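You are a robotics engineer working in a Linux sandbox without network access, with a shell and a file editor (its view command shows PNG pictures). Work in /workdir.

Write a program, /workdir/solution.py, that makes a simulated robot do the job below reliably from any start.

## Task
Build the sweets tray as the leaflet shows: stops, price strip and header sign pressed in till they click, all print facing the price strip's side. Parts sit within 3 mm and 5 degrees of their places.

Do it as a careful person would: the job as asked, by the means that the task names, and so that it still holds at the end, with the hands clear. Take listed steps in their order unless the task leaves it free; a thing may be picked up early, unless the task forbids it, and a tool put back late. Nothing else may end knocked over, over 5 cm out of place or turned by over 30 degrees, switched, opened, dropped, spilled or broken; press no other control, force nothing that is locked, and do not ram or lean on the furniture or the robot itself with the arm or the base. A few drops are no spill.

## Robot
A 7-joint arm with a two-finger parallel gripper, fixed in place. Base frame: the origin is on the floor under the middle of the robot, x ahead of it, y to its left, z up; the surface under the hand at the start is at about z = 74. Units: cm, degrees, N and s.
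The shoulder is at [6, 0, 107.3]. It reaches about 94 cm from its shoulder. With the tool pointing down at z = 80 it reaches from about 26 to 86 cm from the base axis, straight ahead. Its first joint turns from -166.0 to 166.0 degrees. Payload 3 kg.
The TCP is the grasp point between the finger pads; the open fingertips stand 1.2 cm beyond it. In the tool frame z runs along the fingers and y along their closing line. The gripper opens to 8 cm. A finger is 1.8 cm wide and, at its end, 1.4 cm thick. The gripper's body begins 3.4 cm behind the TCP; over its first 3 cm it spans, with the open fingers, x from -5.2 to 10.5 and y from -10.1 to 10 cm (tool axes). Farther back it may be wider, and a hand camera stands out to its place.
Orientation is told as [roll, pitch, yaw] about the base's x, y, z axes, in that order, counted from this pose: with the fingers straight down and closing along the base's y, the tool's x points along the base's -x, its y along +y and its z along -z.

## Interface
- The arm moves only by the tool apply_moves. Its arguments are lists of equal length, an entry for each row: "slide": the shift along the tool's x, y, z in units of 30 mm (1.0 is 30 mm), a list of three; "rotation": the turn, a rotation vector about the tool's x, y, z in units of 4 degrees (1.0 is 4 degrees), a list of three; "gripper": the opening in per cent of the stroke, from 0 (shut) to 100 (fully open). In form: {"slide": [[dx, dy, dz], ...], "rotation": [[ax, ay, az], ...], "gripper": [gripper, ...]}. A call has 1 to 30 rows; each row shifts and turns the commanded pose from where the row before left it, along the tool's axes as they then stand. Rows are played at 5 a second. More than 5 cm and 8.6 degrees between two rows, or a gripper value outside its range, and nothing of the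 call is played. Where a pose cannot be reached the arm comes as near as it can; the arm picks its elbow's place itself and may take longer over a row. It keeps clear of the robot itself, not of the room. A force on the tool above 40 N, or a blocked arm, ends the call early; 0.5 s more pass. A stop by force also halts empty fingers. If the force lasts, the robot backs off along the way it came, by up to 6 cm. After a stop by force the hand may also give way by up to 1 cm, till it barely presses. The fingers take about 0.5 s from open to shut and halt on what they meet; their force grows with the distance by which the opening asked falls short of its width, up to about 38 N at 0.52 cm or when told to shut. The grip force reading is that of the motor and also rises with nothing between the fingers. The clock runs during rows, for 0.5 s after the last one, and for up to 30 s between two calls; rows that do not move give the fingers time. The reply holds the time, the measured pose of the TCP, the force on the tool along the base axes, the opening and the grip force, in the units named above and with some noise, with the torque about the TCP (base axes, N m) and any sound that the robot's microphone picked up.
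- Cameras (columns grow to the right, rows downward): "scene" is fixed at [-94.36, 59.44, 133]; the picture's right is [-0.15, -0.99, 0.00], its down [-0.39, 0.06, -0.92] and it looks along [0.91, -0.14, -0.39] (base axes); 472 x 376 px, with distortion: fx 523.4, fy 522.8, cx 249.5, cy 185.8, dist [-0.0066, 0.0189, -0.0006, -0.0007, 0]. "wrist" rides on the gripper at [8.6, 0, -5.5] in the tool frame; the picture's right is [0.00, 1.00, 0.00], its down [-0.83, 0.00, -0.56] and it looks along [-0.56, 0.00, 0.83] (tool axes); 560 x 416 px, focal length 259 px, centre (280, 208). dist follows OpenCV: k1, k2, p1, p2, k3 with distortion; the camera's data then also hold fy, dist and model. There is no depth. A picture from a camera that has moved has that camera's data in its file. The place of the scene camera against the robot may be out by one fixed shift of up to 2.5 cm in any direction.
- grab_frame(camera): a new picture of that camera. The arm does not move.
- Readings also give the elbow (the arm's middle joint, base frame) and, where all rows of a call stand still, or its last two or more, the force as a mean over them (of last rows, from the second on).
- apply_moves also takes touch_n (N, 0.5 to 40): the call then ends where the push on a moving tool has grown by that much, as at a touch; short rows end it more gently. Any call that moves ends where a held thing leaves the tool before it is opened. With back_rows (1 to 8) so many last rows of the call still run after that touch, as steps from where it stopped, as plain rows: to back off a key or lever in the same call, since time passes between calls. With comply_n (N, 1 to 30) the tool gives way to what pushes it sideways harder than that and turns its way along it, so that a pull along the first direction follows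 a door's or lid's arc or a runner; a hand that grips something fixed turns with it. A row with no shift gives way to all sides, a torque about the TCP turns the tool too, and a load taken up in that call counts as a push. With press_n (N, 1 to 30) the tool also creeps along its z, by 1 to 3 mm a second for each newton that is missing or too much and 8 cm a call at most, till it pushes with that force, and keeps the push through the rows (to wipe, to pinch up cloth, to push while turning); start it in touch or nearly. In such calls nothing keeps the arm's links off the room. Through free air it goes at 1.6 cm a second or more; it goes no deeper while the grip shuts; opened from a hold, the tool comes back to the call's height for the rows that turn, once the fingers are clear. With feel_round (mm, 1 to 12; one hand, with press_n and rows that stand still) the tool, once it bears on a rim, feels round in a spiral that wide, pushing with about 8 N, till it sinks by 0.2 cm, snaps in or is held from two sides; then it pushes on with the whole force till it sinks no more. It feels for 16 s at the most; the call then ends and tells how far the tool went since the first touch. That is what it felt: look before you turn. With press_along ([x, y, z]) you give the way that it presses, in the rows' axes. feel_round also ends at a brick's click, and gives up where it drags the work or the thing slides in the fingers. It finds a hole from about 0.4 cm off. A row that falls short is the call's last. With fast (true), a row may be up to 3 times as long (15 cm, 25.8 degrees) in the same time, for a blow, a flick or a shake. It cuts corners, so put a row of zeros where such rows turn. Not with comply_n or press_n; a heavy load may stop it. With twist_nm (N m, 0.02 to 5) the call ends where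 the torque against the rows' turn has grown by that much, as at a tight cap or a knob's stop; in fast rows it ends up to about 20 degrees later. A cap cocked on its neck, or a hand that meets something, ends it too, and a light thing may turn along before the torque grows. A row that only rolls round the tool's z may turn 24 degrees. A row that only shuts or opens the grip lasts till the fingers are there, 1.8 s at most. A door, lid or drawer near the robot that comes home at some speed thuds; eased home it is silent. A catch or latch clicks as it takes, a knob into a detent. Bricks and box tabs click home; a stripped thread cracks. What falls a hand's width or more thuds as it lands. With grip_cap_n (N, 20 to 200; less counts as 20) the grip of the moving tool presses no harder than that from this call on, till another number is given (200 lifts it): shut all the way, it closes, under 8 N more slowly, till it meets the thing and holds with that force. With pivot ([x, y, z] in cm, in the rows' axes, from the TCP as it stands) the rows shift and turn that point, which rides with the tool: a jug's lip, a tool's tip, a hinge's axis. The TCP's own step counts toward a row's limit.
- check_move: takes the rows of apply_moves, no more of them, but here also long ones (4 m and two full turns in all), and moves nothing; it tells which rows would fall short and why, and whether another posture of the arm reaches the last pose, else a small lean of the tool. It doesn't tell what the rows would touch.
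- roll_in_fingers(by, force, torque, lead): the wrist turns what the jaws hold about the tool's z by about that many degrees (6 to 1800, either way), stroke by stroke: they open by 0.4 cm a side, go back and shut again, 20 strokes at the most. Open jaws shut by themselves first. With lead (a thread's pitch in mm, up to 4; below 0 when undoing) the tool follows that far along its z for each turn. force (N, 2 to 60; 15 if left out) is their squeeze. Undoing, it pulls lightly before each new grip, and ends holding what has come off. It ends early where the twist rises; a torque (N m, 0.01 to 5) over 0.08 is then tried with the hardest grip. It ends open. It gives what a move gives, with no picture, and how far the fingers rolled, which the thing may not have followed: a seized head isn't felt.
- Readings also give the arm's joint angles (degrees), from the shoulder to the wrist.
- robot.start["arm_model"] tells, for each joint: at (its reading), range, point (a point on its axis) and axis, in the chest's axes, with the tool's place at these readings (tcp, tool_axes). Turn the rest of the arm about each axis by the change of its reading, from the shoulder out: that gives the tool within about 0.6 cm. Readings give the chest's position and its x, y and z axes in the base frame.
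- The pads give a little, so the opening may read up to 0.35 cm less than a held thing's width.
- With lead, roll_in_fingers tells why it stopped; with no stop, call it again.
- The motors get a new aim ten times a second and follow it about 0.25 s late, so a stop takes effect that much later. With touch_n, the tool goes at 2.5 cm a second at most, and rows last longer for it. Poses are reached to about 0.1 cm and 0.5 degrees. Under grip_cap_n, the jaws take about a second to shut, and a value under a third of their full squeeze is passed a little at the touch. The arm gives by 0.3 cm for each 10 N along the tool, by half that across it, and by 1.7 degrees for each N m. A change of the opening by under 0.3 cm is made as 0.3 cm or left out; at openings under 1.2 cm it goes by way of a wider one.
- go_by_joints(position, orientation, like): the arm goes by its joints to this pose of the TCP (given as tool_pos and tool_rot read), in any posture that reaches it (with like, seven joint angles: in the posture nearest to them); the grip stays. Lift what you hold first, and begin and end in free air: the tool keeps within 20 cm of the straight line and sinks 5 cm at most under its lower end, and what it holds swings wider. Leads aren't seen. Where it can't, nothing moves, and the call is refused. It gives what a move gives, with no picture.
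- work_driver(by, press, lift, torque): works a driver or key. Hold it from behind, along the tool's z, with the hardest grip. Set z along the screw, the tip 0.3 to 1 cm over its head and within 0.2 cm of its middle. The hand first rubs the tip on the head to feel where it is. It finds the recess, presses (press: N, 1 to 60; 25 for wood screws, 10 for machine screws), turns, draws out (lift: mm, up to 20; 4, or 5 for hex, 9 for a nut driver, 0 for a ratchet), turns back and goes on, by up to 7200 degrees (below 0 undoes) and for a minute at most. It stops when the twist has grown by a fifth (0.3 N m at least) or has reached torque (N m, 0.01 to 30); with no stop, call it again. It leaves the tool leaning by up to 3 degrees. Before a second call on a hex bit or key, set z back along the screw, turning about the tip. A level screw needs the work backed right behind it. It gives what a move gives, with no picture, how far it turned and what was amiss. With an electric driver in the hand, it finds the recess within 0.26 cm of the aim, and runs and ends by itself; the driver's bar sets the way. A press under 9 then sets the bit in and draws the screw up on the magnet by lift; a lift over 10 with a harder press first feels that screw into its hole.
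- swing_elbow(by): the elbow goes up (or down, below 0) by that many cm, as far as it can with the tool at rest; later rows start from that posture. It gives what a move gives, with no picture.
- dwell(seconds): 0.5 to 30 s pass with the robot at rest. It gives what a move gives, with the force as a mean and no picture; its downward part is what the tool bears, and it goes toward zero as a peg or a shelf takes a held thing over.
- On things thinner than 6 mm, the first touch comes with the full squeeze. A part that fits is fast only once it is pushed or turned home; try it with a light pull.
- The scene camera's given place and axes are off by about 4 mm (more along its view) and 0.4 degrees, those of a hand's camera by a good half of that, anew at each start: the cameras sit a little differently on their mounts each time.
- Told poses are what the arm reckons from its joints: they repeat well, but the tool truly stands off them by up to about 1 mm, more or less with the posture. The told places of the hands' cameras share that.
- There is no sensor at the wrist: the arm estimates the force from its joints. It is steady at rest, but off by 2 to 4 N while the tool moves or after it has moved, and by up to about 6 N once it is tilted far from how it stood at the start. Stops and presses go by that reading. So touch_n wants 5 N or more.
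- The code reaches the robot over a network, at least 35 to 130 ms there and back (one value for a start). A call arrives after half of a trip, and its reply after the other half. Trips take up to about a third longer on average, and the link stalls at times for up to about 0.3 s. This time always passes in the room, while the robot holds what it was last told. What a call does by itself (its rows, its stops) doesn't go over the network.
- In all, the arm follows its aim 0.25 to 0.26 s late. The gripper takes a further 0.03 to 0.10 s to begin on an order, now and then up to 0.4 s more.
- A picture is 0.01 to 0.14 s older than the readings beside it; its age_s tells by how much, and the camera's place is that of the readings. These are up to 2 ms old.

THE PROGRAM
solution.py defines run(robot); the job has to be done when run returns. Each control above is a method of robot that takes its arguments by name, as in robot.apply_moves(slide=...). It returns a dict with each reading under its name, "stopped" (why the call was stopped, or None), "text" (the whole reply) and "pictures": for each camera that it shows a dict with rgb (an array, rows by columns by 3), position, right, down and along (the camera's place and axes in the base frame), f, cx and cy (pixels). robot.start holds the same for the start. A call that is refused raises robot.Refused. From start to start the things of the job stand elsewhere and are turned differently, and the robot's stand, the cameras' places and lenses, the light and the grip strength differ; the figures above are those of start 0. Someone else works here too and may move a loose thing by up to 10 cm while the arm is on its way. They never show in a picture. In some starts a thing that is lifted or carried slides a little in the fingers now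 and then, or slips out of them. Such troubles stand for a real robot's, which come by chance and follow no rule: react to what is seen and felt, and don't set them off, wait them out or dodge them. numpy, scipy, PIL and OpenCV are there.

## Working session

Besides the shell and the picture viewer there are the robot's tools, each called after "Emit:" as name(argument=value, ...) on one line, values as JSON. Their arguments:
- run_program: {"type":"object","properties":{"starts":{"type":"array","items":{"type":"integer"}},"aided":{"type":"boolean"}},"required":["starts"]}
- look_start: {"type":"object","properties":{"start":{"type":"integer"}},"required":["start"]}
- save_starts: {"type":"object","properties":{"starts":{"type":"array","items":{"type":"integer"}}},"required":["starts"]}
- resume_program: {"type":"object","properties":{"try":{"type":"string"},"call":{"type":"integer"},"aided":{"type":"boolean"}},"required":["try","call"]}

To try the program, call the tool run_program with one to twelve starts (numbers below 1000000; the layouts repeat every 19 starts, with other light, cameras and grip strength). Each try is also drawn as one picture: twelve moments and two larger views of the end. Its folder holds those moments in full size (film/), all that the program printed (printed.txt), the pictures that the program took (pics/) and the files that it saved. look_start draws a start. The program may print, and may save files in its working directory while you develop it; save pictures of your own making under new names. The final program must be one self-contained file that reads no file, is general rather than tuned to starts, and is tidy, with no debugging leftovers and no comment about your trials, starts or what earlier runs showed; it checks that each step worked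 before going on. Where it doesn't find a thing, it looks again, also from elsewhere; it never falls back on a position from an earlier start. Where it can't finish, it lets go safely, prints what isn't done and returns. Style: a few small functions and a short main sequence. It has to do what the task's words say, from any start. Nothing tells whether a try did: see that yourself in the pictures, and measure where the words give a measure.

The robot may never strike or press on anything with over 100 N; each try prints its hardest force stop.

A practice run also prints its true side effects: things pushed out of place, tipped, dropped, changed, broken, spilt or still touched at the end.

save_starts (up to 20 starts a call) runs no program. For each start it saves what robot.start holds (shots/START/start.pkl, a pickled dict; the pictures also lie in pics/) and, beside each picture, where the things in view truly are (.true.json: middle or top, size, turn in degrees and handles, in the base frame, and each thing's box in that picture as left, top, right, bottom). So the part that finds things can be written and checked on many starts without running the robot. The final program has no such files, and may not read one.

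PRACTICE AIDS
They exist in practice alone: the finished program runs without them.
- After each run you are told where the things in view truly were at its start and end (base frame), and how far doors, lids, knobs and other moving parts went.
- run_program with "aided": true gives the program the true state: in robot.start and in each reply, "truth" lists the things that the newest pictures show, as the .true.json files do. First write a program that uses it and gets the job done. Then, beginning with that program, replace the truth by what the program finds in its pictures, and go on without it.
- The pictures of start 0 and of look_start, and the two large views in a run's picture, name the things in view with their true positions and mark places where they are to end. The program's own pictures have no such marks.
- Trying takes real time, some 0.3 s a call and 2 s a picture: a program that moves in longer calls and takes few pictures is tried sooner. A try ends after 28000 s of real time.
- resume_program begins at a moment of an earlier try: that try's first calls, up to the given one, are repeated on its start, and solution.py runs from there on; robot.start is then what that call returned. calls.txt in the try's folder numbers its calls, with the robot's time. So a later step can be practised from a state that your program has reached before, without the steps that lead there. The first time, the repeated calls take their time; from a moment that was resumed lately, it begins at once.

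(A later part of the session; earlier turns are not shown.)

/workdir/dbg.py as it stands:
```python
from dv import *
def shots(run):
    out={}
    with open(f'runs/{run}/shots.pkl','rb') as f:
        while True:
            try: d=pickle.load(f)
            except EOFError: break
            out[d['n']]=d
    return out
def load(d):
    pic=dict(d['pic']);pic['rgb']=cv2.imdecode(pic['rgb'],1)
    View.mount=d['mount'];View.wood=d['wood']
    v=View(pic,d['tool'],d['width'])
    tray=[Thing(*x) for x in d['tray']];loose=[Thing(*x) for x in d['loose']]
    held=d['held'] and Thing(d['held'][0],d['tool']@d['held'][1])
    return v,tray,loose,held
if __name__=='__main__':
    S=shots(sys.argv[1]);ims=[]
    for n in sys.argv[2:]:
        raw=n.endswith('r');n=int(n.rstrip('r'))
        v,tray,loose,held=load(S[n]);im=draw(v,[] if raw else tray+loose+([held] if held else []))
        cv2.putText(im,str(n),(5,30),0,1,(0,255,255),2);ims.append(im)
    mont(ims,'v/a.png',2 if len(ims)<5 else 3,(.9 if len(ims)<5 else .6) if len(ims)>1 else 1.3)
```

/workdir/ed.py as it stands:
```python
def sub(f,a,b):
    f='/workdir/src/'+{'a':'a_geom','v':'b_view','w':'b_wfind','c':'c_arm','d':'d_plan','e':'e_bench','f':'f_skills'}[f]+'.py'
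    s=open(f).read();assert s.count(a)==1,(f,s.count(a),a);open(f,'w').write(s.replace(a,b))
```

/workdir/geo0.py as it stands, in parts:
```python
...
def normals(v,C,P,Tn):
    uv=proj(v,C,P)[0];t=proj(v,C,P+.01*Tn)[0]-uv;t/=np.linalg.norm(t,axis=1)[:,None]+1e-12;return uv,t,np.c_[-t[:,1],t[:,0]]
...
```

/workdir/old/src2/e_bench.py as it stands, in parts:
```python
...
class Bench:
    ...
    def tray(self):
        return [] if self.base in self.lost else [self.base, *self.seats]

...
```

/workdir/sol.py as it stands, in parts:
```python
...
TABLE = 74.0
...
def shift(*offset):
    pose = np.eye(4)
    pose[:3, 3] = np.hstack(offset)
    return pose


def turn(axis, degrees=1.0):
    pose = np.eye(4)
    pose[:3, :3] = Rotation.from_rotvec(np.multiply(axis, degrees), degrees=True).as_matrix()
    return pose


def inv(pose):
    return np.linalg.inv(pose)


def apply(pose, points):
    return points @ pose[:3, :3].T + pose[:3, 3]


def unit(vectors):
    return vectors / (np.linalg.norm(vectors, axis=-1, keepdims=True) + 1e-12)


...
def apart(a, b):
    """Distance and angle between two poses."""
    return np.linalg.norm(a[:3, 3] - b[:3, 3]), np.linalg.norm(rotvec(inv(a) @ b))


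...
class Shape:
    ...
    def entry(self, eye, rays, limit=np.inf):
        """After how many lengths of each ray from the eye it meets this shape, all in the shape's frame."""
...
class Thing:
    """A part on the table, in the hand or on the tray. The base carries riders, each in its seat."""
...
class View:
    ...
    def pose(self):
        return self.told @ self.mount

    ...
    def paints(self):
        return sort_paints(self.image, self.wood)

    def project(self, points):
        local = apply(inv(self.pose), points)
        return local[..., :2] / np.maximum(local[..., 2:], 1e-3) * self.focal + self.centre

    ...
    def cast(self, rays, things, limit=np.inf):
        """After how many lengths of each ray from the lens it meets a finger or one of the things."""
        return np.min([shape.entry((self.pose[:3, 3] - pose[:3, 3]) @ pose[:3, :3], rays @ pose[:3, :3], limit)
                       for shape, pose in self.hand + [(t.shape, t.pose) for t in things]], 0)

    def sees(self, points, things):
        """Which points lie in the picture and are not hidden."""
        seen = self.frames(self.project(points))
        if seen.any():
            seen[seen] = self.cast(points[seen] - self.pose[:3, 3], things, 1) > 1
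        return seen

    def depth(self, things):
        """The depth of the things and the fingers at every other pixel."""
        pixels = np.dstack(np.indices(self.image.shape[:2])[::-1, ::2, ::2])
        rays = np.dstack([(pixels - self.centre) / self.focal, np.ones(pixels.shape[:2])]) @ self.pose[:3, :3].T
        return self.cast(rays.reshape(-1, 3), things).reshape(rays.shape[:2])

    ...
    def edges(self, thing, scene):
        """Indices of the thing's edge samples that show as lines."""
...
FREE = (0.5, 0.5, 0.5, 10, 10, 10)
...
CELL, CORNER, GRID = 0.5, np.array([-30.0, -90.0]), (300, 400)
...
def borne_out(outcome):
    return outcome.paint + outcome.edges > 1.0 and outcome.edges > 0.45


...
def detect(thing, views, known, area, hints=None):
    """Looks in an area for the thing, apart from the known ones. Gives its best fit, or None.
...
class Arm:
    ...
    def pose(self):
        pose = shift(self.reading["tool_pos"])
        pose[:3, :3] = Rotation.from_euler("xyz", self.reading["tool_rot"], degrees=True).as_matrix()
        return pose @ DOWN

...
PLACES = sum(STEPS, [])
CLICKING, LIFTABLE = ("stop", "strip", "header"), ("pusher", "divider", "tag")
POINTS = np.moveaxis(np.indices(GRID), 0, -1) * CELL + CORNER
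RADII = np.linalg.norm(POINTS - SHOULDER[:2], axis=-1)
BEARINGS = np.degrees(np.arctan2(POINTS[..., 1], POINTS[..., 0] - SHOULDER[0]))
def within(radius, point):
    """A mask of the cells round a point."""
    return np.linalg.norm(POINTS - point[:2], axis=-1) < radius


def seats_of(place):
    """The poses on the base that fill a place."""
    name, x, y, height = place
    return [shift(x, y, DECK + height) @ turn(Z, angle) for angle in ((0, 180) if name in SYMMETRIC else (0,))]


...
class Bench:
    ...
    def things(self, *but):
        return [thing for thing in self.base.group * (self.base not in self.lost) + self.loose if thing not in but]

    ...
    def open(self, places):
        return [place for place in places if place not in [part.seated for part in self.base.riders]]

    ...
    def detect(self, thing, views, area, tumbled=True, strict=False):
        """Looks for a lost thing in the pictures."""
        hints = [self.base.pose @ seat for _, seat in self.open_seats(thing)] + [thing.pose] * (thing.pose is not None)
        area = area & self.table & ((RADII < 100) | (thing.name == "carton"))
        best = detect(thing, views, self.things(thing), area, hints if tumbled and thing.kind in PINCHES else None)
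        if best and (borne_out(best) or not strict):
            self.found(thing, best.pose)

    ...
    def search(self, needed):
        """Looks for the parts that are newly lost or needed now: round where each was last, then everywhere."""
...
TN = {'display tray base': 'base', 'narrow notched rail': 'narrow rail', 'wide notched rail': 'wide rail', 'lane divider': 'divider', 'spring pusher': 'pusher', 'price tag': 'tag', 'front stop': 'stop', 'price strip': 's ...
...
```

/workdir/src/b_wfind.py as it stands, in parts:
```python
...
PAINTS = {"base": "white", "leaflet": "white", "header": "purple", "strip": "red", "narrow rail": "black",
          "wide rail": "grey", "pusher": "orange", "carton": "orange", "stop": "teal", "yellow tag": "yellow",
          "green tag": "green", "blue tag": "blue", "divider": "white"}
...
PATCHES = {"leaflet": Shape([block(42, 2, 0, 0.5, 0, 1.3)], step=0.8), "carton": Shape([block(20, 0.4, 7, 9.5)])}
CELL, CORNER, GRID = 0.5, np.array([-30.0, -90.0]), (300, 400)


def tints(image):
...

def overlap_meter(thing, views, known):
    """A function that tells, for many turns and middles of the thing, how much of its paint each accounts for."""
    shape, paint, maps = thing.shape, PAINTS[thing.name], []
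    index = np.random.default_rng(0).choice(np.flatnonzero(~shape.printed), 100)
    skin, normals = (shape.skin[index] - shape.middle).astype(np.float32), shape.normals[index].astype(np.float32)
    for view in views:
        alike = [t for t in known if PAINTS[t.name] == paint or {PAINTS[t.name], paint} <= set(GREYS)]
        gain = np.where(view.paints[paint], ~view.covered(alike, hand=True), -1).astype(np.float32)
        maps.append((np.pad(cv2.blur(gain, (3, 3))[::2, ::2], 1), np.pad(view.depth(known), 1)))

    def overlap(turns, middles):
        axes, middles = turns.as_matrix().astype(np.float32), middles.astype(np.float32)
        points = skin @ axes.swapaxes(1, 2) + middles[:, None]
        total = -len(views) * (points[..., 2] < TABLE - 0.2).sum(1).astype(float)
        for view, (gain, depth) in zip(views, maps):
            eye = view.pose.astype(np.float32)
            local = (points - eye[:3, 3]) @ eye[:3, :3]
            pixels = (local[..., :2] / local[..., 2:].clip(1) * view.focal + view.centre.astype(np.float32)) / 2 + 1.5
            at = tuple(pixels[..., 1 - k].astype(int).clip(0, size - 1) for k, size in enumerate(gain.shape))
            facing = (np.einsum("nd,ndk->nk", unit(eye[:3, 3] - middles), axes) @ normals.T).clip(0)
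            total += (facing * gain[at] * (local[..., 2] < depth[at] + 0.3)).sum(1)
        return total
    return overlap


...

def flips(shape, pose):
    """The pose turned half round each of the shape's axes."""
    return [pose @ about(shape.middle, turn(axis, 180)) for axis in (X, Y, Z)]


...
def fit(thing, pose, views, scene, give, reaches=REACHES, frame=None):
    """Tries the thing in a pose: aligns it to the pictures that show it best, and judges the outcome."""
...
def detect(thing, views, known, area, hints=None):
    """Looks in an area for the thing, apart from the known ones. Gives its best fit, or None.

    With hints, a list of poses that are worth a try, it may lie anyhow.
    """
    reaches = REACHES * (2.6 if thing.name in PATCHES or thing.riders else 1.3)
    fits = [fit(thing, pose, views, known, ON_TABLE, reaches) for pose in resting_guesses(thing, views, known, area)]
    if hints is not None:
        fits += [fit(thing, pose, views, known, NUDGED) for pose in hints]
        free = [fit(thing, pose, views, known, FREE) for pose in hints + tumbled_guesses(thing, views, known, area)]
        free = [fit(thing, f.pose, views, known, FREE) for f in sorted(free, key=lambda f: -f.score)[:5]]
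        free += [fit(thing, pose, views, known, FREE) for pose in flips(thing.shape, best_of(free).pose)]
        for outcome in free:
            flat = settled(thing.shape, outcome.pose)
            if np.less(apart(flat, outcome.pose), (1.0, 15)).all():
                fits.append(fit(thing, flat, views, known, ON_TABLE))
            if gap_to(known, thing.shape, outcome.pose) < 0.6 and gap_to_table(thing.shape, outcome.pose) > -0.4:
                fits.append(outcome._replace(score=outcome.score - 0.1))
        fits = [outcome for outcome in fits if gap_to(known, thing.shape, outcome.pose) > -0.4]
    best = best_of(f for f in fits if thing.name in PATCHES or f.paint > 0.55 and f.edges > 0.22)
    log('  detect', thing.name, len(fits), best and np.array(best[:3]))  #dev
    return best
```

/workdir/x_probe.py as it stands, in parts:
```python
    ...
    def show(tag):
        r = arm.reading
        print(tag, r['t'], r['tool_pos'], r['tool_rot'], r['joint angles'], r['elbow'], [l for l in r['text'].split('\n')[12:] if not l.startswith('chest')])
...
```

```bash
cd /workdir && grep -A3 "DRAG" runs/031_start4004/printed.txt | cut -c1-150 | head -12; echo == 4004; grep -vE "travel|^ *$|twist|aimed|gripped|LOST|dragged|on it|TROUBLE  \[\]" runs/031_start4004/printed.txt | cut -c1-170 | sed -n '/TESTDROP stop/,$p' | head -36; for s in 4002 4006 4007; do echo == $s; grep -E "TESTDROP|Trying|built|Stopped|PUSH|DRAG|clear" runs/031_start$s/printed.txt | cut -c1-130 | uniq -c| head -40; done
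```

```text
[  666 p88] DRAG stop [28.1 83.1 74.5 69.2 -0.   1.  -0.1] [ 74.28  84.51  76.28  16.     0.24 180.85] [ 0.84 -1.75  1.8 ] [-0. -5.  0.]
[  666 p88] travel [ 74.  83.  83.  16.   0. 181.] top 13.0 end 0.0
[  687 p89]   on it [ 0.01  0.03 -0.19] [0.5, 0.0, 0.2] ["stopped in row 30: the force on the tool changed by as much as was asked; the commanded pose
[  692 p89]   dragged [ 0.17 -2.56 -0.22] [1.4, 0.5, 0.3] []
--
[  720 p93] DRAG stop [  28.    82.9   74.5 -110.9    0.    -1.    -0.1] [ 76.12  84.58  77.09  16.    -0.28 178.99] [-1.74 -0.75  2.62] [-0. -5.  0.]
[  720 p93] travel [ 76.  83.  83.  16.  -0. 179.] top 13.5 end 0.0
[  744 p94]   on it [ 0.03  0.04 -0.43] [-0.6, 0.3, 1.7] ["stopped in row 30: the force on the tool changed by as much as was asked; the commanded pos
[  750 p94]   dragged [-0.17 -2.45 -0.45] [-1.1, 1.1, 1.1] []
--
[  774 p98] DRAG stop [  28.4   78.2   74.5 -106.3    0.    -1.    -0.1] [73.42 82.79 76.48 16.    0.17 90.59] [1.22 1.14 2.01] [-2.5  -4.33  0.  ]
[  774 p98] travel [73. 81. 83. 16.  0. 91.] top 13.5 end 0.0
== 4004
[  895 p109] TESTDROP stop back [-1.35  0.06  0.  ] height 7.6
Trying again: test drop.
[  929 p113]   detect stop 8 [2.48 0.96 0.59]
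[  929 p113]   found stop [ 47.1  30.2  78.6 135.   -0.   -0.    1. ] ('stop', 7.0, -7.15, 0.5) err [ 0.2 -0.3 -0.6] tilt 0/16
[  962 p115] UNTWIST [53.1, 1.8, -17.0, 115.1, 0.6, 63.2, -0.2] []
[  973 p117]   detect stop 10 [2.32 0.95 0.5 ]
[  973 p117]   found stop [ 47.1  30.2  78.6 135.   -0.   -0.    1. ] ('stop', 7.0, -7.15, 0.5) err [ 0.2 -0.3 -0.6] tilt 0/16
[  993 p118]   top 0.95
[ 1010 p122]   detect stop 10 [2.29 0.96 0.48]
[ 1010 p122]   found stop [ 47.1  30.2  78.6 135.   -0.   -0.    1. ] ('stop', 7.0, -7.15, 0.5) err [ 0.2 -0.3 -0.6] tilt 0/16
Trying again: the stop stands too high.
[ 1031 p123]   top 0.99
[ 1053 p127]   detect stop 10 [2.32 0.95 0.5 ]
[ 1053 p127]   found stop [ 47.1  30.2  78.6 135.   -0.   -0.    1. ] ('stop', 7.0, -7.15, 0.5) err [ 0.2 -0.3 -0.6] tilt 0/16
Trying again: the stop stands too high.
[ 1076 p128]   top 0.98
[ 1097 p132]   detect stop 11 [2.32 0.96 0.5 ]
[ 1097 p132]   found stop [ 47.1  30.2  78.6 135.   -0.   -0.    1. ] ('stop', 7.0, -7.15, 0.5) err [ 0.2 -0.3 -0.6] tilt 0/16
Trying again: the stop stands too high.
[ 1119 p133]   top 0.97
[ 1141 p137]   detect stop 9 [2.31 0.95 0.49]
[ 1141 p137]   found stop [ 47.1  30.2  78.6 135.   -0.   -0.    1. ] ('stop', 7.0, -7.15, 0.5) err [ 0.2 -0.3 -0.6] tilt 0/16
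Trying again: the stop stands too high.
[ 1163 p138]   top 0.99
[ 1185 p142]   detect stop 10 [2.34 0.95 0.51]
[ 1185 p142]   found stop [ 47.1  30.2  78.6 135.   -0.   -0.    1. ] ('stop', 7.0, -7.15, 0.5) err [ 0.2 -0.3 -0.6] tilt 0/16
Trying again: the stop stands too high.
[ 1208 p143]   top 1.0
[ 1229 p147]   detect stop 10 [2.31 0.96 0.49]
[ 1229 p147]   found stop [ 47.1  30.2  78.6 135.   -0.   -0.    1. ] ('stop', 7.0, -7.15, 0.5) err [ 0.2 -0.3 -0.6] tilt 0/16
Trying again: the stop stands too high.
[ 1252 p148]   top 0.97
[ 1274 p152]   detect stop 11 [2.34 0.95 0.51]
[ 1274 p152]   found stop [ 47.1  30.2  78.6 135.   -0.   -0.    1. ] ('stop', 7.0, -7.15, 0.5) err [ 0.2 -0.3 -0.6] tilt 0/16
Trying again: the stop stands too high.
[ 1295 p153]   top 0.98
== 4002
      1 [  402 p58] TESTDROP divider back [-0.12 -0.08  0.  ] height 7.8
      1 Trying again: test drop.
      1 [  523 p72] TESTDROP stop back [-8.46 -1.83  0.  ] height 4.3
      1 Trying again: test drop.
      1 Trying again: the arm was stopped on its way (stopped in row 6: the held thing left the tool; the commanded pose is now the measur
      1 Trying again: the stop is not where it was.
      1 Trying again: the arm was stopped on its way (stopped in row 15: the held thing left the tool; the commanded pose is now the measu
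      1 [ 1542 p198] TESTDROP header back [ 4.16 -2.85  0.  ] height 8.1
      1 Trying again: test drop.
      1 The tray is built.
== 4006
      1 [  290 p43] TESTDROP divider back [-3.13  1.66 -0.  ] height 3.8
      1 Trying again: test drop.
      1 [ 1047 p129] TESTDROP header back [ 6.33  0.07 -0.  ] height 7.8999999999999995
      1 Trying again: test drop.
      1 The tray is built.
== 4007
      1 [  118 p18] TESTDROP wide rail back [ 0.03 -0.05  0.  ] height 3.9
      1 Trying again: test drop.
      1 [  222 p33] TESTDROP pusher back [ 0.21 -0.01 -0.  ] height 3.6999999999999997
      1 Trying again: test drop.
      1 [  431 p63] TESTDROP divider back [-3.77 -1.14  0.  ] height 8.2
      1 Trying again: test drop.
      4 Trying again: the divider does not go into its seat.
     11 Trying again: the divider is not to be found.
      1 Trying again: the arm was stopped on its way (stopped in row 18: the held thing left the tool; the commanded pose is now the measu
      1 [ 2653 p416] TESTDROP stop back [-3.06 -0.4   0.  ] height 7.699999999999999
      1 Trying again: test drop.
      1 Trying again: the arm was stopped on its way (stopped in row 5: the held thing left the tool; the commanded pose is now the measur
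      1 [ 3150 p473] TESTDROP yellow tag back [ 0.42 -0.01 -0.  ] height 6.3
      1 Trying again: test drop.
      1 [ 3453 p514] TESTDROP header back [ 7.03 -2.77  0.  ] height 8.0
      1 Trying again: test drop.
      1 The tray is built.
```

```bash
cd /workdir && export OMP_NUM_THREADS=1 OPENBLAS_NUM_THREADS=1 && cat > mkcases.py <<'E'
from dbg import *
import glob,re,os
cases=pickle.load(open('cases.pkl','rb')) if os.path.exists('cases.pkl') else {}
for pat in sys.argv[1:]:
  for f in sorted(glob.glob(f'runs/{pat}*/printed.txt')):
    run=f.split('/')[1];S=None
    L=open(f).read().split('\n')
    for i,l in enumerate(L):
        if 'TESTDROP' in l or 'Trying again' in l and ('left the tool' in l or 'slipped out' in l) or 'TROUBLE' in l and 'left the tool' in l and not 'Trying' in L[i+1]:
            lost=[m for m in L[i:i+30] if ' LOST ' in m][:1]
            if not lost: continue
            name=lost[0].split('LOST ')[1].strip()
            S=S or shots(run)
            det=[m for m in L[i:i+80] if f' detect {name}' in m][:2]
            for k,m in enumerate(det):
                n=int(re.search(r'p(\d+)',m)[1]);n0=int(re.search(r'p(\d+)',(lost+det)[k])[1])
                if n-n0>4 or n-n0<2: continue
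                ds=[S[j] for j in range(n0+1,n+1)]
                d=ds[-1];known=d['tray']+d['loose'];kind=Thing(name).kind
                tr={tuple(u['centre']):u for x in ds for u in x['truth'] if TN.get(u['name'])==kind and 'centre' in u}
                tr=[u for u in tr.values() if all(np.linalg.norm(Thing(*x).middle-u['centre'])>.6 for x in known if Thing(x[0]).kind==kind)]
                last=[p for nm,p in d['lost'] if nm==name and p is not None]
                if last: cases[run,n]=dict(name=name,ds=ds,truth=tr,last=last[-1],stage=k)
pickle.dump(cases,open('cases.pkl','wb'));print(len(cases))
E
python mkcases.py 031 023 019 017 && cat > tcase.py <<'E'
from dbg import *
import sol
sol.log=lambda *a:None
cases=pickle.load(open('cases.pkl','rb'))
def setup(key):
    c=cases[key];d=c['ds'][-1]
    views=[load(x)[0] for x in c['ds']];_,tray,loose,_=load(d)
    for t,s in zip(tray[1:],d['seats']): tray[0].riders[t]=s
    t=Thing(c['name'],c['last']);table=np.unpackbits(d['table']).reshape(GRID)>0
    hints=[tray[0].pose@s for p in PLACES if p[0]==t.name and p not in [tuple(x) for x in d['places']] for s in seats_of(p)]+[t.pose]
    area=within(25 if c['stage']==0 else t.shape.radius+4,t.middle)&table
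    return c,t,views,tray+loose,area,hints
def ontray(key):
    c=cases[key];return not c['truth'] or any(abs(apply(inv(c['ds'][-1]['tray'][0][1]),np.array(u['centre']))[:2]).max()<15 for u in c['truth'])
def test(key):
    c,t,views,known,area,hints=setup(key);t0=time.time()
    b=detect(t,views,known,area,hints)
    e=''
    if b and c['truth']:
        m=apply(b.pose,t.shape.middle);u=min(c['truth'],key=lambda u:np.linalg.norm(m-u['centre']));e=f"err {np.linalg.norm(m-u['centre']):.1f} tilt {np.degrees(np.arccos(b.pose[2,2].clip(-1,1))):.0f}/{u['tilt']}"
    return f"{key[0][:3]}_{key[0][9:]}:{key[1]} s{c['stage']} {t.name} {b and np.array(b[:3])} {e} {time.time()-t0:.0f}s"+(' BAD' if not b or not borne_out(b) or e and float(e.split()[1])>.45 else ''),b and b.pose
if __name__=='__main__':
    from multiprocessing import Pool
    keys=[k for k in cases if (ontray(k) if sys.argv[1]=='tray' else not ontray(k) if sys.argv[1]=='table' else any(a in f'{k[0]}:{k[1]}' or a==cases[k]['name'] for a in sys.argv[1:]))]
    out=Pool(2).map(test,keys,1)
    for s,p in out:
        if 'BAD' in s or '-v' in sys.argv: print(s)
    print(sum('BAD' in s for s,p in out),'bad of',len(out))
E
python tcase.py tray -v
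```

```text
75
031_1934:32 s0 wide rail [1.78 0.68 0.3 ] err 6.0 tilt 0/21 4s BAD
031_1934:36 s1 wide rail [1.71 0.57 0.3 ] err 6.0 tilt 0/21 4s BAD
031_4001:57 s0 divider [2.09 0.84 0.25] err 12.8 tilt 0/18 4s BAD
031_4001:61 s1 divider [2.14 0.88 0.26] err 12.8 tilt 0/18 4s BAD
031_4002:62 s0 divider [2.68 0.93 0.76] err 0.1 tilt 0/0 3s
031_4002:66 s1 divider [2.72 0.92 0.81] err 0.1 tilt 0/0 4s
031_4002:149 s0 green tag [2.9  0.97 0.93] err 0.1 tilt 90/90 3s
031_4002:153 s1 green tag [2.86 0.96 0.9 ] err 0.0 tilt 90/90 3s
031_4002:202 s0 header [2.15 0.89 0.38]  4s BAD
031_4002:206 s1 header [2.67 0.96 0.7 ]  4s
031_4003:61 s0 divider [2.23 0.97 0.46] err 0.9 tilt 0/0 4s BAD
031_4003:65 s1 divider [2.05 0.87 0.32] err 1.0 tilt 161/0 5s BAD
031_4004:57 s0 divider [2.25 0.96 0.79] err 0.1 tilt 0/0 4s
031_4004:61 s1 divider [2.66 0.97 0.83] err 0.1 tilt 0/0 4s
031_4004:113 s0 stop [2.48 0.96 0.59] err 0.7 tilt 0/16 3s BAD
031_4004:117 s1 stop [2.32 0.95 0.5 ] err 0.7 tilt 0/16 4s BAD
031_4005:27 s0 narrow rail None  3s BAD
031_4006:133 s0 header [2.58 0.9  0.78]  4s
031_4006:137 s1 header [2.65 0.92 0.83]  4s
031_4007:22 s0 wide rail [2.82 0.95 0.86] err 0.0 tilt 0/0 4s
031_4007:26 s1 wide rail [2.82 0.95 0.87] err 0.1 tilt 0/0 4s
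031_4007:37 s0 pusher [2.75 0.88 0.87] err 0.1 tilt 0/0 4s
031_4007:41 s1 pusher [2.79 0.92 0.87] err 0.0 tilt 0/0 4s
031_4007:67 s0 divider [2.1  0.86 0.25] err 8.6 tilt 0/99 4s BAD
031_4007:71 s1 divider [2.15 0.87 0.29] err 8.5 tilt 0/99 5s BAD
031_4007:420 s0 stop [2.36 0.94 0.6 ] err 1.0 tilt 6/0 3s BAD
031_4007:424 s1 stop [2.47 0.95 0.7 ] err 0.1 tilt 6/0 4s
031_4007:477 s0 yellow tag [2.6  0.9  0.79] err 0.1 tilt 90/90 3s
031_4007:481 s1 yellow tag [2.68 0.88 0.8 ] err 0.1 tilt 90/90 3s
031_4007:518 s0 header [2.15 0.93 0.35]  4s BAD
031_4007:522 s1 header [2.73 0.97 0.85]  4s
023_1911:113 s0 strip [2.83 0.9  0.93]  3s
023_1911:117 s1 strip [2.88 0.94 0.94]  4s
023_1911:123 s0 strip [2.72 0.88 0.84]  4s
023_1911:127 s1 strip [2.82 0.92 0.9 ]  4s
023_1912:172 s0 blue tag [2.71 0.83 0.88] err 0.1 tilt 0/0 3s
023_1912:176 s1 blue tag [2.73 0.9  0.83] err 0.1 tilt 0/0 3s
023_1914:131 s0 header [2.71 0.93 0.89]  4s
023_1914:135 s1 header [2.77 0.93 0.86]  4s
017_11:131 s0 header [2.75 0.91 0.84]  3s
017_11:135 s1 header [2.75 0.91 0.84]  4s
14 bad of 41
```

```bash
cd /workdir && export OMP_NUM_THREADS=1 OPENBLAS_NUM_THREADS=1 && cat > e6.py <<'E'
from ed import sub
sub('v','''        """After how many lengths of each ray from the lens it meets a finger or one of the things."""
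        return np.min([shape.entry((self.pose[:3, 3] - pose[:3, 3]) @ pose[:3, :3], rays @ pose[:3, :3], limit)
                       for shape, pose in self.hand + [(t.shape, t.pose) for t in things]], 0)
''','''        """After how many lengths of each ray from the lens it meets each finger and each of the things."""
        return np.array([shape.entry((self.pose[:3, 3] - pose[:3, 3]) @ pose[:3, :3], rays @ pose[:3, :3], limit)
                         for shape, pose in self.hand + [(t.shape, t.pose) for t in things]])
''')
sub('v','things, 1) > 1','things, 1).min(0) > 1')
sub('v','''    def depth(self, things):
        """The depth of the things and the fingers at every other pixel."""''','''    def depths(self, things):
        """The depth of each finger and each of the things at every other pixel."""''')
sub('v','.reshape(rays.shape[:2])','.reshape(-1, *rays.shape[:2])')
s=open('src/b_wfind.py').read()
a=s.index('def overlap_meter(');b=s.index('def flips(')
s=s[:a]+'''def passes_for(other, paint):
    """Whether a known thing may look as if it had that paint."""
    pair = {PAINTS[other.name], paint}
    return len(pair) == 1 or pair in ({"white", "grey"}, {"grey", "black"}) and other.name != "base"


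def strange_lines(view, known):
    """The lines in a picture that are no edges of known things, blurred, each as a vector at twice its angle."""
    found = cv2.Canny(view.image.astype(np.uint8), 22, 40, L2gradient=True) > 0
    own = np.zeros(found.shape, np.uint8)
    for thing in known:
        points = apply(thing.pose, thing.shape.edges[view.edges(thing, known), 0])
        own[tuple(view.project(points).round().astype(int).T[::-1])] = 1
    slope = sum(cv2.Sobel(view.image, cv2.CV_32F, *order) * part for order, part in (((0, 1), 1), ((1, 0), -1j)))
    lines = (slope ** 2).sum(-1)
    lines = unit(np.dstack([lines.real, lines.imag])) * (found & (cv2.dilate(own, np.ones((5, 5))) == 0))[..., None]
    return sum(width * cv2.GaussianBlur(lines, (0, 0), width) for width in (1.5, 4))


class Clues:
    """What a picture shows that the known things do not account for: a paint, and lines."""

    def __init__(self, view, paint, known):
        depths = view.depths(known)
        alike = np.array([True, True] + [passes_for(other, paint) for other in known])
        taken = cv2.dilate((alike[depths.argmin(0)] & (depths.min(0) < np.inf)).astype(np.uint8), np.ones((3, 3)))
        shown = cv2.blur(view.paints[paint].astype(np.float32), (3, 3))[::2, ::2]
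        maps = np.dstack([shown * (2 - taken) - 1, strange_lines(view, known)[::2, ::2], depths.min(0) + 0.3])
        self.maps = np.pad(maps, ((1, 1), (1, 1), (0, 0))).astype(np.float32)
        self.eye, self.focal, self.centre = (np.float32(value) for value in (view.pose, view.focal, view.centre))

    def read(self, points):
        """Where the points lie in the picture; and if they are not hidden, the paint (-1 to 1) and the line there."""
        local = (points - self.eye[:3, 3]) @ self.eye[:3, :3]
        pixels = (local[..., :2] / local[..., 2:].clip(1) * self.focal + self.centre) / 2 + 1.5
        values = self.maps[tuple(pixels[..., 1 - k].astype(int).clip(0, self.maps.shape[k] - 1) for k in (0, 1))]
        seen = local[..., 2] < values[..., 3]
        return pixels[..., 0] + 1j * pixels[..., 1], values[..., 0] * seen, (values[..., 1] + 1j * values[..., 2]) * seen


def accounted(shape, clues, turns, middles):
    """For many turns and middles of a shape, how much of the paint and of the lines each accounts for."""
    random, axes, middles = np.random.default_rng(0), np.float32(turns.as_matrix()), np.float32(middles)
    index = random.choice(np.flatnonzero(~shape.printed), 70)
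    point, along, m, n = np.float32(random.choice(shape.edges, 90)).swapaxes(0, 1)
    skin, starts, ends = (np.float32(points - shape.middle) @ axes.swapaxes(1, 2) + middles[:, None]
                          for points in (shape.skin[index], point, point + 0.2 * along))
    total = -len(clues) * (skin[..., 2] < TABLE - 0.2).sum(1).astype(float)
    for clue in clues:
        eye = np.einsum("nd,ndk->nk", unit(clue.eye[:3, 3] - middles), axes)
        total += ((eye @ shape.normals[index].T).clip(0) * clue.read(skin)[1]).sum(1)
        (start, _, lines), end = clue.read(starts), clue.read(ends)[0]
        fronts = (eye @ m.T > 0).astype(int) + (eye @ n.T > 0)
        shows = (fronts == 1) | (fronts == 2) & ((m * n).sum(1) < 0.3)
        total += LAMBDA * (shows * (lines * np.conj(end - start) ** 2).real / (np.abs(end - start) ** 2 + 0.05)).sum(1)
    return total


LAMBDA = 1.5


def scatter(shape, clues, area, hints, random, count=12000):
    """Random turns and middles: anyhow where the paint shows, and about the hints."""
    spots = np.c_[random.choice(POINTS[area], 30 * count), TABLE + 11 * random.random(30 * count) ** 1.5]
    weights = np.exp(24 * sum(clue.read(spots)[1] for clue in clues) / np.clip(len(clues), 4, 7))
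    turns, middles = [random.normal(size=(count, 4))], [random.choice(spots, count, p=weights / weights.sum())]
    for hint in hints:
        wobble = random.normal(size=(count // len(hints), 6)) * random.random((count // len(hints), 6))
        turns.append((Rotation.from_matrix(hint[:3, :3]) * Rotation.from_rotvec(wobble[:, 3:] * nimble(shape))).as_quat())
        middles.append(apply(hint, shape.middle) + wobble[:, :3] * (3, 3, 2))
    return Rotation.from_quat(np.concatenate(turns)), np.concatenate(middles)


def nimble(shape):
    """The turns about a shape's axes, in radians, that move its ends by some 3 cm."""
    return 6 / np.hypot(*(np.roll(shape.high - shape.low, k) for k in (1, 2)))


def tumbled_guesses(thing, views, known, area, hints):
    """Likely poses of a part that may lie anyhow: random ones, bred till they account for what the pictures show."""
    shape, random = thing.shape, np.random.default_rng(int(views[0].image.sum()))
    clues = [Clues(view, PAINTS[thing.name], known) for view in views]
    turns, middles = scatter(shape, clues, area, hints, random)
    best = np.argsort(-accounted(shape, clues, turns, middles))[:160]
    turns, middles = turns[best], middles[best]
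    for scale in np.geomspace(1.5, 0.12, 14):
        parent = np.repeat(np.arange(len(middles)), 30)
        noise = random.normal(size=(len(parent), 6)) * (random.random((len(parent), 6)) < 0.5) * scale
        noise[::30] = 0
        middles = middles[parent] + turns[parent].apply(noise[:, :3])
        turns = turns[parent] * Rotation.from_rotvec(noise[:, 3:] * nimble(shape) / 3)
        scores = accounted(shape, clues, turns, middles).reshape(-1, 30)
        best = (30 * np.arange(len(scores)) + scores.argmax(1))[np.argsort(-scores.max(1))[:int(0.88 * len(scores))]]
        turns, middles = turns[best], middles[best]
    poses = []
    for rotation, middle in zip(turns, middles):
        pose = shift(middle) @ turn(rotation.as_rotvec(degrees=True)) @ shift(-shape.middle)
        if all(np.greater(apart(pose, other), (0.8, 12)).any() for other in poses):
            poses.append(pose)
    return poses[:14]


'''+s[b:]
open('src/b_wfind.py','w').write(s)
sub('w','''        free = [fit(thing, pose, views, known, FREE) for pose in hints + tumbled_guesses(thing, views, known, area)]
''','''        guesses = hints + tumbled_guesses(thing, views, known, area, hints)
        free = [fit(thing, pose, views, known, FREE) for pose in guesses]
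''')
sub('e','''POINTS = np.moveaxis(np.indices(GRID), 0, -1) * CELL + CORNER
''','')
sub('w','''CELL, CORNER, GRID = 0.5, np.array([-30.0, -90.0]), (300, 400)
''','''CELL, CORNER, GRID = 0.5, np.array([-30.0, -90.0]), (300, 400)
POINTS = np.moveaxis(np.indices(GRID), 0, -1) * CELL + CORNER
''')
E
cp -r src old/src_031; python e6.py; time python tcase.py tray
```

```text
031_4001:57 s0 divider [2.09 0.84 0.25] err 12.8 tilt 0/18 6s BAD
031_4007:67 s0 divider [2.1  0.86 0.25] err 8.6 tilt 0/99 6s BAD
031_4007:71 s1 divider [2.15 0.87 0.29] err 8.5 tilt 0/99 6s BAD
3 bad of 41
real	1m52.098s
user	3m25.477s
sys	0m9.822s
```

```bash
cd /workdir && ls && wc -l src/*.py && cat src/a_geom.py
```

```text
build.py
cases.pkl
crop.py
dbg.py
det.pkl
dev_probe.py
dev_survey.py
dv.py
e1.py
e2.py
e3.py
e4.py
e5.py
e6.py
ed.py
f.sh
fit.pkl
fit0.py
fit1.py
fitlc.py
geo0.py
h1.err
h1.pkl
h2.pkl
hdr.pkl
hooks.py
lay.py
lib0.py
mkcases.py
mkres.py
mont.py
o1.txt
o2.txt
old
ov.py
ov.sh
pics
rect.py
runs
shots
sol.py
solution.py
src
st.py
start0
stats.py
t1.py
t10.py
t11.py
t11a.txt
t11b.txt
t12.py
t13.py
t14.py
t15.py
t16.py
t17.py
t18.py
t19.py
t2.py
t20.py
t21.py
t22.py
t23.py
t3.py
t4.py
t5.py
t6.py
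t7.py
t8.py
t9.py
tcase.py
tdet.py
tfind.py
tint.pkl
tplan.py
track.txt
truthfit.pkl
tsurv.py
two.py
v
x_drag.py
x_drag2.py
x_drop.py
x_keys.py
x_probe.py
x_res.py
x_settle.py
  254 src/a_geom.py
  175 src/b_view.py
  347 src/b_wfind.py
  190 src/c_arm.py
  233 src/d_plan.py
  265 src/e_bench.py
  372 src/f_skills.py
 1836 total
"""Builds the sweets tray: finds each part with the hand camera, plans a grip and sets it in.

Lengths are in cm and angles in degrees. A pose is a 4 x 4 matrix. A part's own frame has its
origin under its middle, z up and, once it is on the tray, -y towards the price strip.
"""
import collections
import contextlib
import functools
import itertools

import cv2
import numpy as np
from scipy.spatial import ConvexHull
from scipy.spatial.transform import Rotation

TABLE = 74.0
X, Y, Z = np.eye(3)


class Trouble(Exception):
    """A step did not work."""


class OutOfReach(Trouble):
    """The hand cannot get to a pose."""


# What a failed step raises; a picture that makes no sense can also break off a fit.
FAULTS = (Trouble, ValueError, LookupError, RuntimeError, cv2.error)


# ---------------------------------------------------------------- poses and convex solids

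def shift(*offset):
    pose = np.eye(4)
    pose[:3, 3] = np.hstack(offset)
    return pose


def turn(axis, degrees=1.0):
    pose = np.eye(4)
    pose[:3, :3] = Rotation.from_rotvec(np.multiply(axis, degrees), degrees=True).as_matrix()
    return pose


def inv(pose):
    return np.linalg.inv(pose)


def apply(pose, points):
    return points @ pose[:3, :3].T + pose[:3, 3]


def unit(vectors):
    return vectors / (np.linalg.norm(vectors, axis=-1, keepdims=True) + 1e-12)


def rotvec(poses):
    return Rotation.from_matrix(poses[..., :3, :3]).as_rotvec(degrees=True)


def about(point, motion):
    """The motion with its origin moved to a point."""
    return shift(point) @ motion @ shift(-point)


def apart(a, b):
    """Distance and angle between two poses."""
    return np.linalg.norm(a[:3, 3] - b[:3, 3]), np.linalg.norm(rotvec(inv(a) @ b))


def box(xs, ys, zs):
    return np.array(list(itertools.product(xs, ys, zs)), float)


def block(width, depth, z0, z1, x=0.0, y=0.0):
    return box((x - width / 2, x + width / 2), (y - depth / 2, y + depth / 2), (z0, z1))


def foot(width, depth, z0, z1, chamfer=0.22):
    """A block whose lower edges are chamfered."""
    return np.r_[block(width, depth, z0 + chamfer, z1),
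                 block(width - 2 * chamfer, depth - 2 * chamfer, z0, z0)[::2]]


def panel(width, thickness, z0, z1, radius):
    """An upright plate with rounded top corners."""
    arc = [(width / 2 - radius * (1 - np.cos(a)), z1 - radius * (1 - np.sin(a)))
           for a in np.radians([0, 30, 60, 90])]
    return np.array([[side * x, face * thickness / 2, z] for x, z in arc + [(width / 2, z0)]
                     for side in (-1, 1) for face in (-1, 1)])


def disc(radius, x, y, z, corners=10):
    angle = np.arange(corners) * 2 * np.pi / corners
    return np.c_[x + radius * np.cos(angle), y + radius * np.sin(angle), np.full(corners, z)]


def planes_of(corners):
    planes = ConvexHull(corners).equations
    return planes[np.unique(planes.round(4) + 0.0, axis=0, return_index=True)[1]]


def outside(planes, points):
    """How far each point lies outside a convex solid (below zero: inside)."""
    return (points @ planes[:, :3].T + planes[:, 3]).max(-1)


def edges_of(corners, planes):
    """The edges of a convex solid, each with its ends and the normals of its two faces."""
    on = np.abs(corners @ planes[:, :3].T + planes[:, 3]) < 1e-5
    for i, j in itertools.combinations(range(len(planes)), 2):
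        shared = corners[on[:, i] & on[:, j]]
        if len(shared) > 1:
            along = shared @ np.cross(planes[i, :3], planes[j, :3])
            yield shared[along.argmin()], shared[along.argmax()], planes[i, :3], planes[j, :3]


def spread(a, b, step):
    count = max(1, round(np.linalg.norm(b - a) / step))
    return a + (b - a) * ((np.arange(count) + 0.5) / count)[:, None]


def skin_of(corners, step):
    """Points all over a convex solid's faces, and their normals."""
    hull, random = ConvexHull(corners), np.random.default_rng(0)
    triangles = corners[hull.simplices]
    areas = np.linalg.norm(np.cross(*(triangles[:, 1:] - triangles[:, :1]).swapaxes(0, 1)), axis=1) / 2
    count = int(areas.sum() / step ** 2) + 1
    which = np.searchsorted(areas.cumsum(), (np.arange(count) + 0.5) / count * areas.sum())
    weights = random.dirichlet([1, 1, 1], count)
    return np.einsum("nk,nkd->nd", weights, triangles[which]), hull.equations[which, :3]


class Shape:
    """A union of convex solids, with outlines (corners, normal) of holes and prints on its faces."""

    def __init__(self, solids, outlines=(), step=0.35):
        self.solids, self.corners = solids, np.concatenate(solids)
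        self.planes = [planes_of(solid) for solid in solids]
        self.low, self.high = self.corners.min(0), self.corners.max(0)
        self.middle, self.radius = (self.low + self.high) / 2, np.linalg.norm(self.high - self.low) / 2
        lines = [edge for solid, planes in zip(solids, self.planes) for edge in edges_of(solid, planes)]
        lines += [(a, b, normal, normal) for corners, normal in outlines
                  for a, b in zip(corners, np.roll(corners, 1, 0))]
        self.edges = self.bare_edges(np.array([(point, unit(b - a), m, n) for a, b, m, n in lines
                                               for point in spread(a, b, step)]))
        skin, normals = map(np.concatenate, zip(*[skin_of(solid, step * 1.3) for solid in solids]))
        bare = self.distance(skin + 0.02 * normals) > 0
        self.skin, self.normals = skin[bare], normals[bare]
        self.cloud = np.r_[self.corners, self.edges[:, 0], self.skin[::3]]
        self.printed = np.zeros(len(self.skin), bool)
        for corners, _ in outlines:
            self.printed |= ((self.skin > corners.min(0) - 0.01) & (self.skin < corners.max(0) + 0.01)).all(1)

    def bare_edges(self, edges):
        """Leaves out the edge samples along which two solids join flush."""
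        point, _, m, n = edges.swapaxes(0, 1)
        cosine = (m * n).sum(1, keepdims=True)
        probes = (0.02 * m - 0.03 * (n - cosine * m), 0.02 * n - 0.03 * (m - cosine * n), 0.02 * (m + n))
        return edges[np.all([self.distance(point + probe) > 1e-6 for probe in probes], 0)]

    def distance(self, points):
        return np.min([outside(planes, points) for planes in self.planes], 0)

    def rests(self):
        """The poses in which it can stand or lie on z = 0, upright first."""
        hulls = [ConvexHull(solid) for solid in self.solids]
        centre = np.average([hull.points.mean(0) for hull in hulls], 0, [hull.volume for hull in hulls])
        planes, poses = planes_of(self.corners), []
        for plane in planes[np.argsort(planes[:, 2])]:
            pose = np.eye(4)
            pose[:3, :3] = Rotation.align_vectors([-Z], [plane[:3]])[0].as_matrix()
            pose = shift(0, 0, -plane[3]) @ pose
            corners, above = apply(pose, self.corners), apply(pose, centre)
            stand = ConvexHull(corners[corners[:, 2] < 1e-3, :2]).equations
            if -(stand @ np.r_[above[:2], 1]).max() > 0.035 * above[2]:
                poses.append(shift(-apply(pose, self.middle)[:2], 0) @ pose)
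        return poses

    def entry(self, eye, rays, limit=np.inf):
        """After how many lengths of each ray from the eye it meets this shape, all in the shape's frame."""
        reach = np.clip(rays @ (self.middle - eye) / (rays * rays).sum(1), 0, limit)
        near = np.linalg.norm(eye + rays * reach[:, None] - self.middle, axis=1) < self.radius
        entry = np.full(len(rays), np.inf)
        for planes in self.planes if near.any() else ():
            slope = planes[:, :3] @ rays[near].T + 1e-12
            cut = -(planes[:, :3] @ eye + planes[:, 3])[:, None] / slope
            first, last = np.where(slope < 0, cut, 0).max(0), np.where(slope > 0, cut, np.inf).min(0)
            entry[near] = np.minimum(entry[near], np.where(first < last, first, np.inf))
        return entry


# ---------------------------------------------------------------- the parts

LANES, WALLS, DECK = (-7.0, 0.0, 7.0), (-10.5, -3.5, 3.5, 10.5), 1.78
PIN_X, STRIP_Y, WIDE_Y, NARROW_Y, LANE_Y, STOP_Y, HEADER_Y = 11.9, -9.6, -6.15, 5.9, 0.4, -7.15, 9.1


def toothed(ys, floor, top, gaps):
    """A length of rail with gaps (middle, width) cut across it."""
    xs = sorted([-12.8, 12.8] + [x + side * width / 2 for x, width in gaps for side in (-1, 1)])
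    return [box((-12.8, 12.8), ys, (0, floor))] + [box(xs[i:i + 2], ys, (floor, top))
                                                   for i in range(0, len(xs), 2)]


def notched(y0, y1):
    return toothed((y0, y1), 0.72, 1.58, [(x, 2.5) for x in LANES] + [(x, 0.7) for x in WALLS])


def slotted(y0, y1, y, width, floor, top):
    walls = [box((-12.8, 12.8), ys, (0, top)) for ys in ((y0, y - 0.65), (y + 0.65, y1))]
    return walls + toothed((y - 0.65, y + 0.65), floor, top, [(x, width) for x in LANES])


def holes(y, top):
    return [(disc(0.35, x, y, z), normal) for x in (-PIN_X, PIN_X) for z, normal in ((top, Z), (0, -Z))]


def label(width, y, z0, z1):
    return [(box((-width / 2, width / 2), [y], (z0, z1))[[0, 1, 3, 2]], -Y)]


def base_shape():
    socket = [block(13.0, 0.45, DECK, DECK + 1.2, 0, HEADER_Y + y) for y in (-1.475, 1.475)]
    socket += [block(0.45, 2.5, DECK, DECK + 1.2, x, HEADER_Y) for x in (-6.275, 6.275)]
    pins = [np.concatenate([disc(r, x, y, DECK + z, 8) for r, z in ((0.3, 0), (0.3, 1.0), (0.13, 1.3))])
            for x in (-PIN_X, PIN_X) for y in (STRIP_Y, WIDE_Y + 1.05, NARROW_Y)]
    return Shape([block(26.94, 21.94, 0.33, DECK - 0.02)] + socket + pins, step=0.5)


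def pusher_shape():
    coil = np.concatenate([disc(0.9, 4.36, 2.7, x, 12)[:, [2, 0, 1]] for x in (-0.8, 0.8)])
    band = box((-0.62, 0.62), (-5.82, 2.7), [1.7])[[0, 1, 3, 2]]
    return Shape([foot(2.2, 8.9, 0, 0.87, 0.11), foot(2.4, 12.8, 0.87, 1.7, 0.15),
                  block(3.94, 0.52, 1.7, 5.76, 0, 3.0), coil], [(band, Z)])


SHAPES = {
    "base": base_shape(),
    "wide rail": Shape(notched(0.05, 2.05) + slotted(-2.05, 0.05, -1.0, 5.1, 0.5, 1.58), holes(1.05, 1.58)),
    "narrow rail": Shape(notched(-1.0, 1.0), holes(0, 1.58)),
    "pusher": pusher_shape(),
    "divider": Shape([foot(2.0, 8.9, 0, 0.8), foot(0.6, 12.8, 0.8, 1.8, 0.2),
                      panel(12.8, 0.3, 1.8, 6.18, 1.1)[:, [1, 0, 2]]]),
    "stop": Shape([foot(5.0, 1.2, 0, 1.4), panel(5.0, 0.33, 1.4, 4.6, 0.76)], step=0.25),
    "strip": Shape(slotted(-1.1, 1.1, 0, 4.7, 0.8, 1.78), holes(0, 1.78)),
    "tag": Shape([foot(4.6, 1.2, 0, 3.6)], label(4.14, -0.6, 0.95, 3.46), step=0.25),
    "header": Shape([foot(12, 2.4, 0, 1.4), block(11.95, 0.42, 1.4, 10.47)], label(11.25, -0.21, 5.85, 10.12)),
    "leaflet": Shape([apply(turn(X, -29), block(42.4, 0.3, 0.2, 32.4)), block(42.2, 18.6, 0, 0.3, 0, 9.5)], step=1.0),
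    "carton": Shape([block(20, 14, 0, 9.7, 0, 7)], label(19.6, 0, 7.0, 9.5), step=0.8),
}
```

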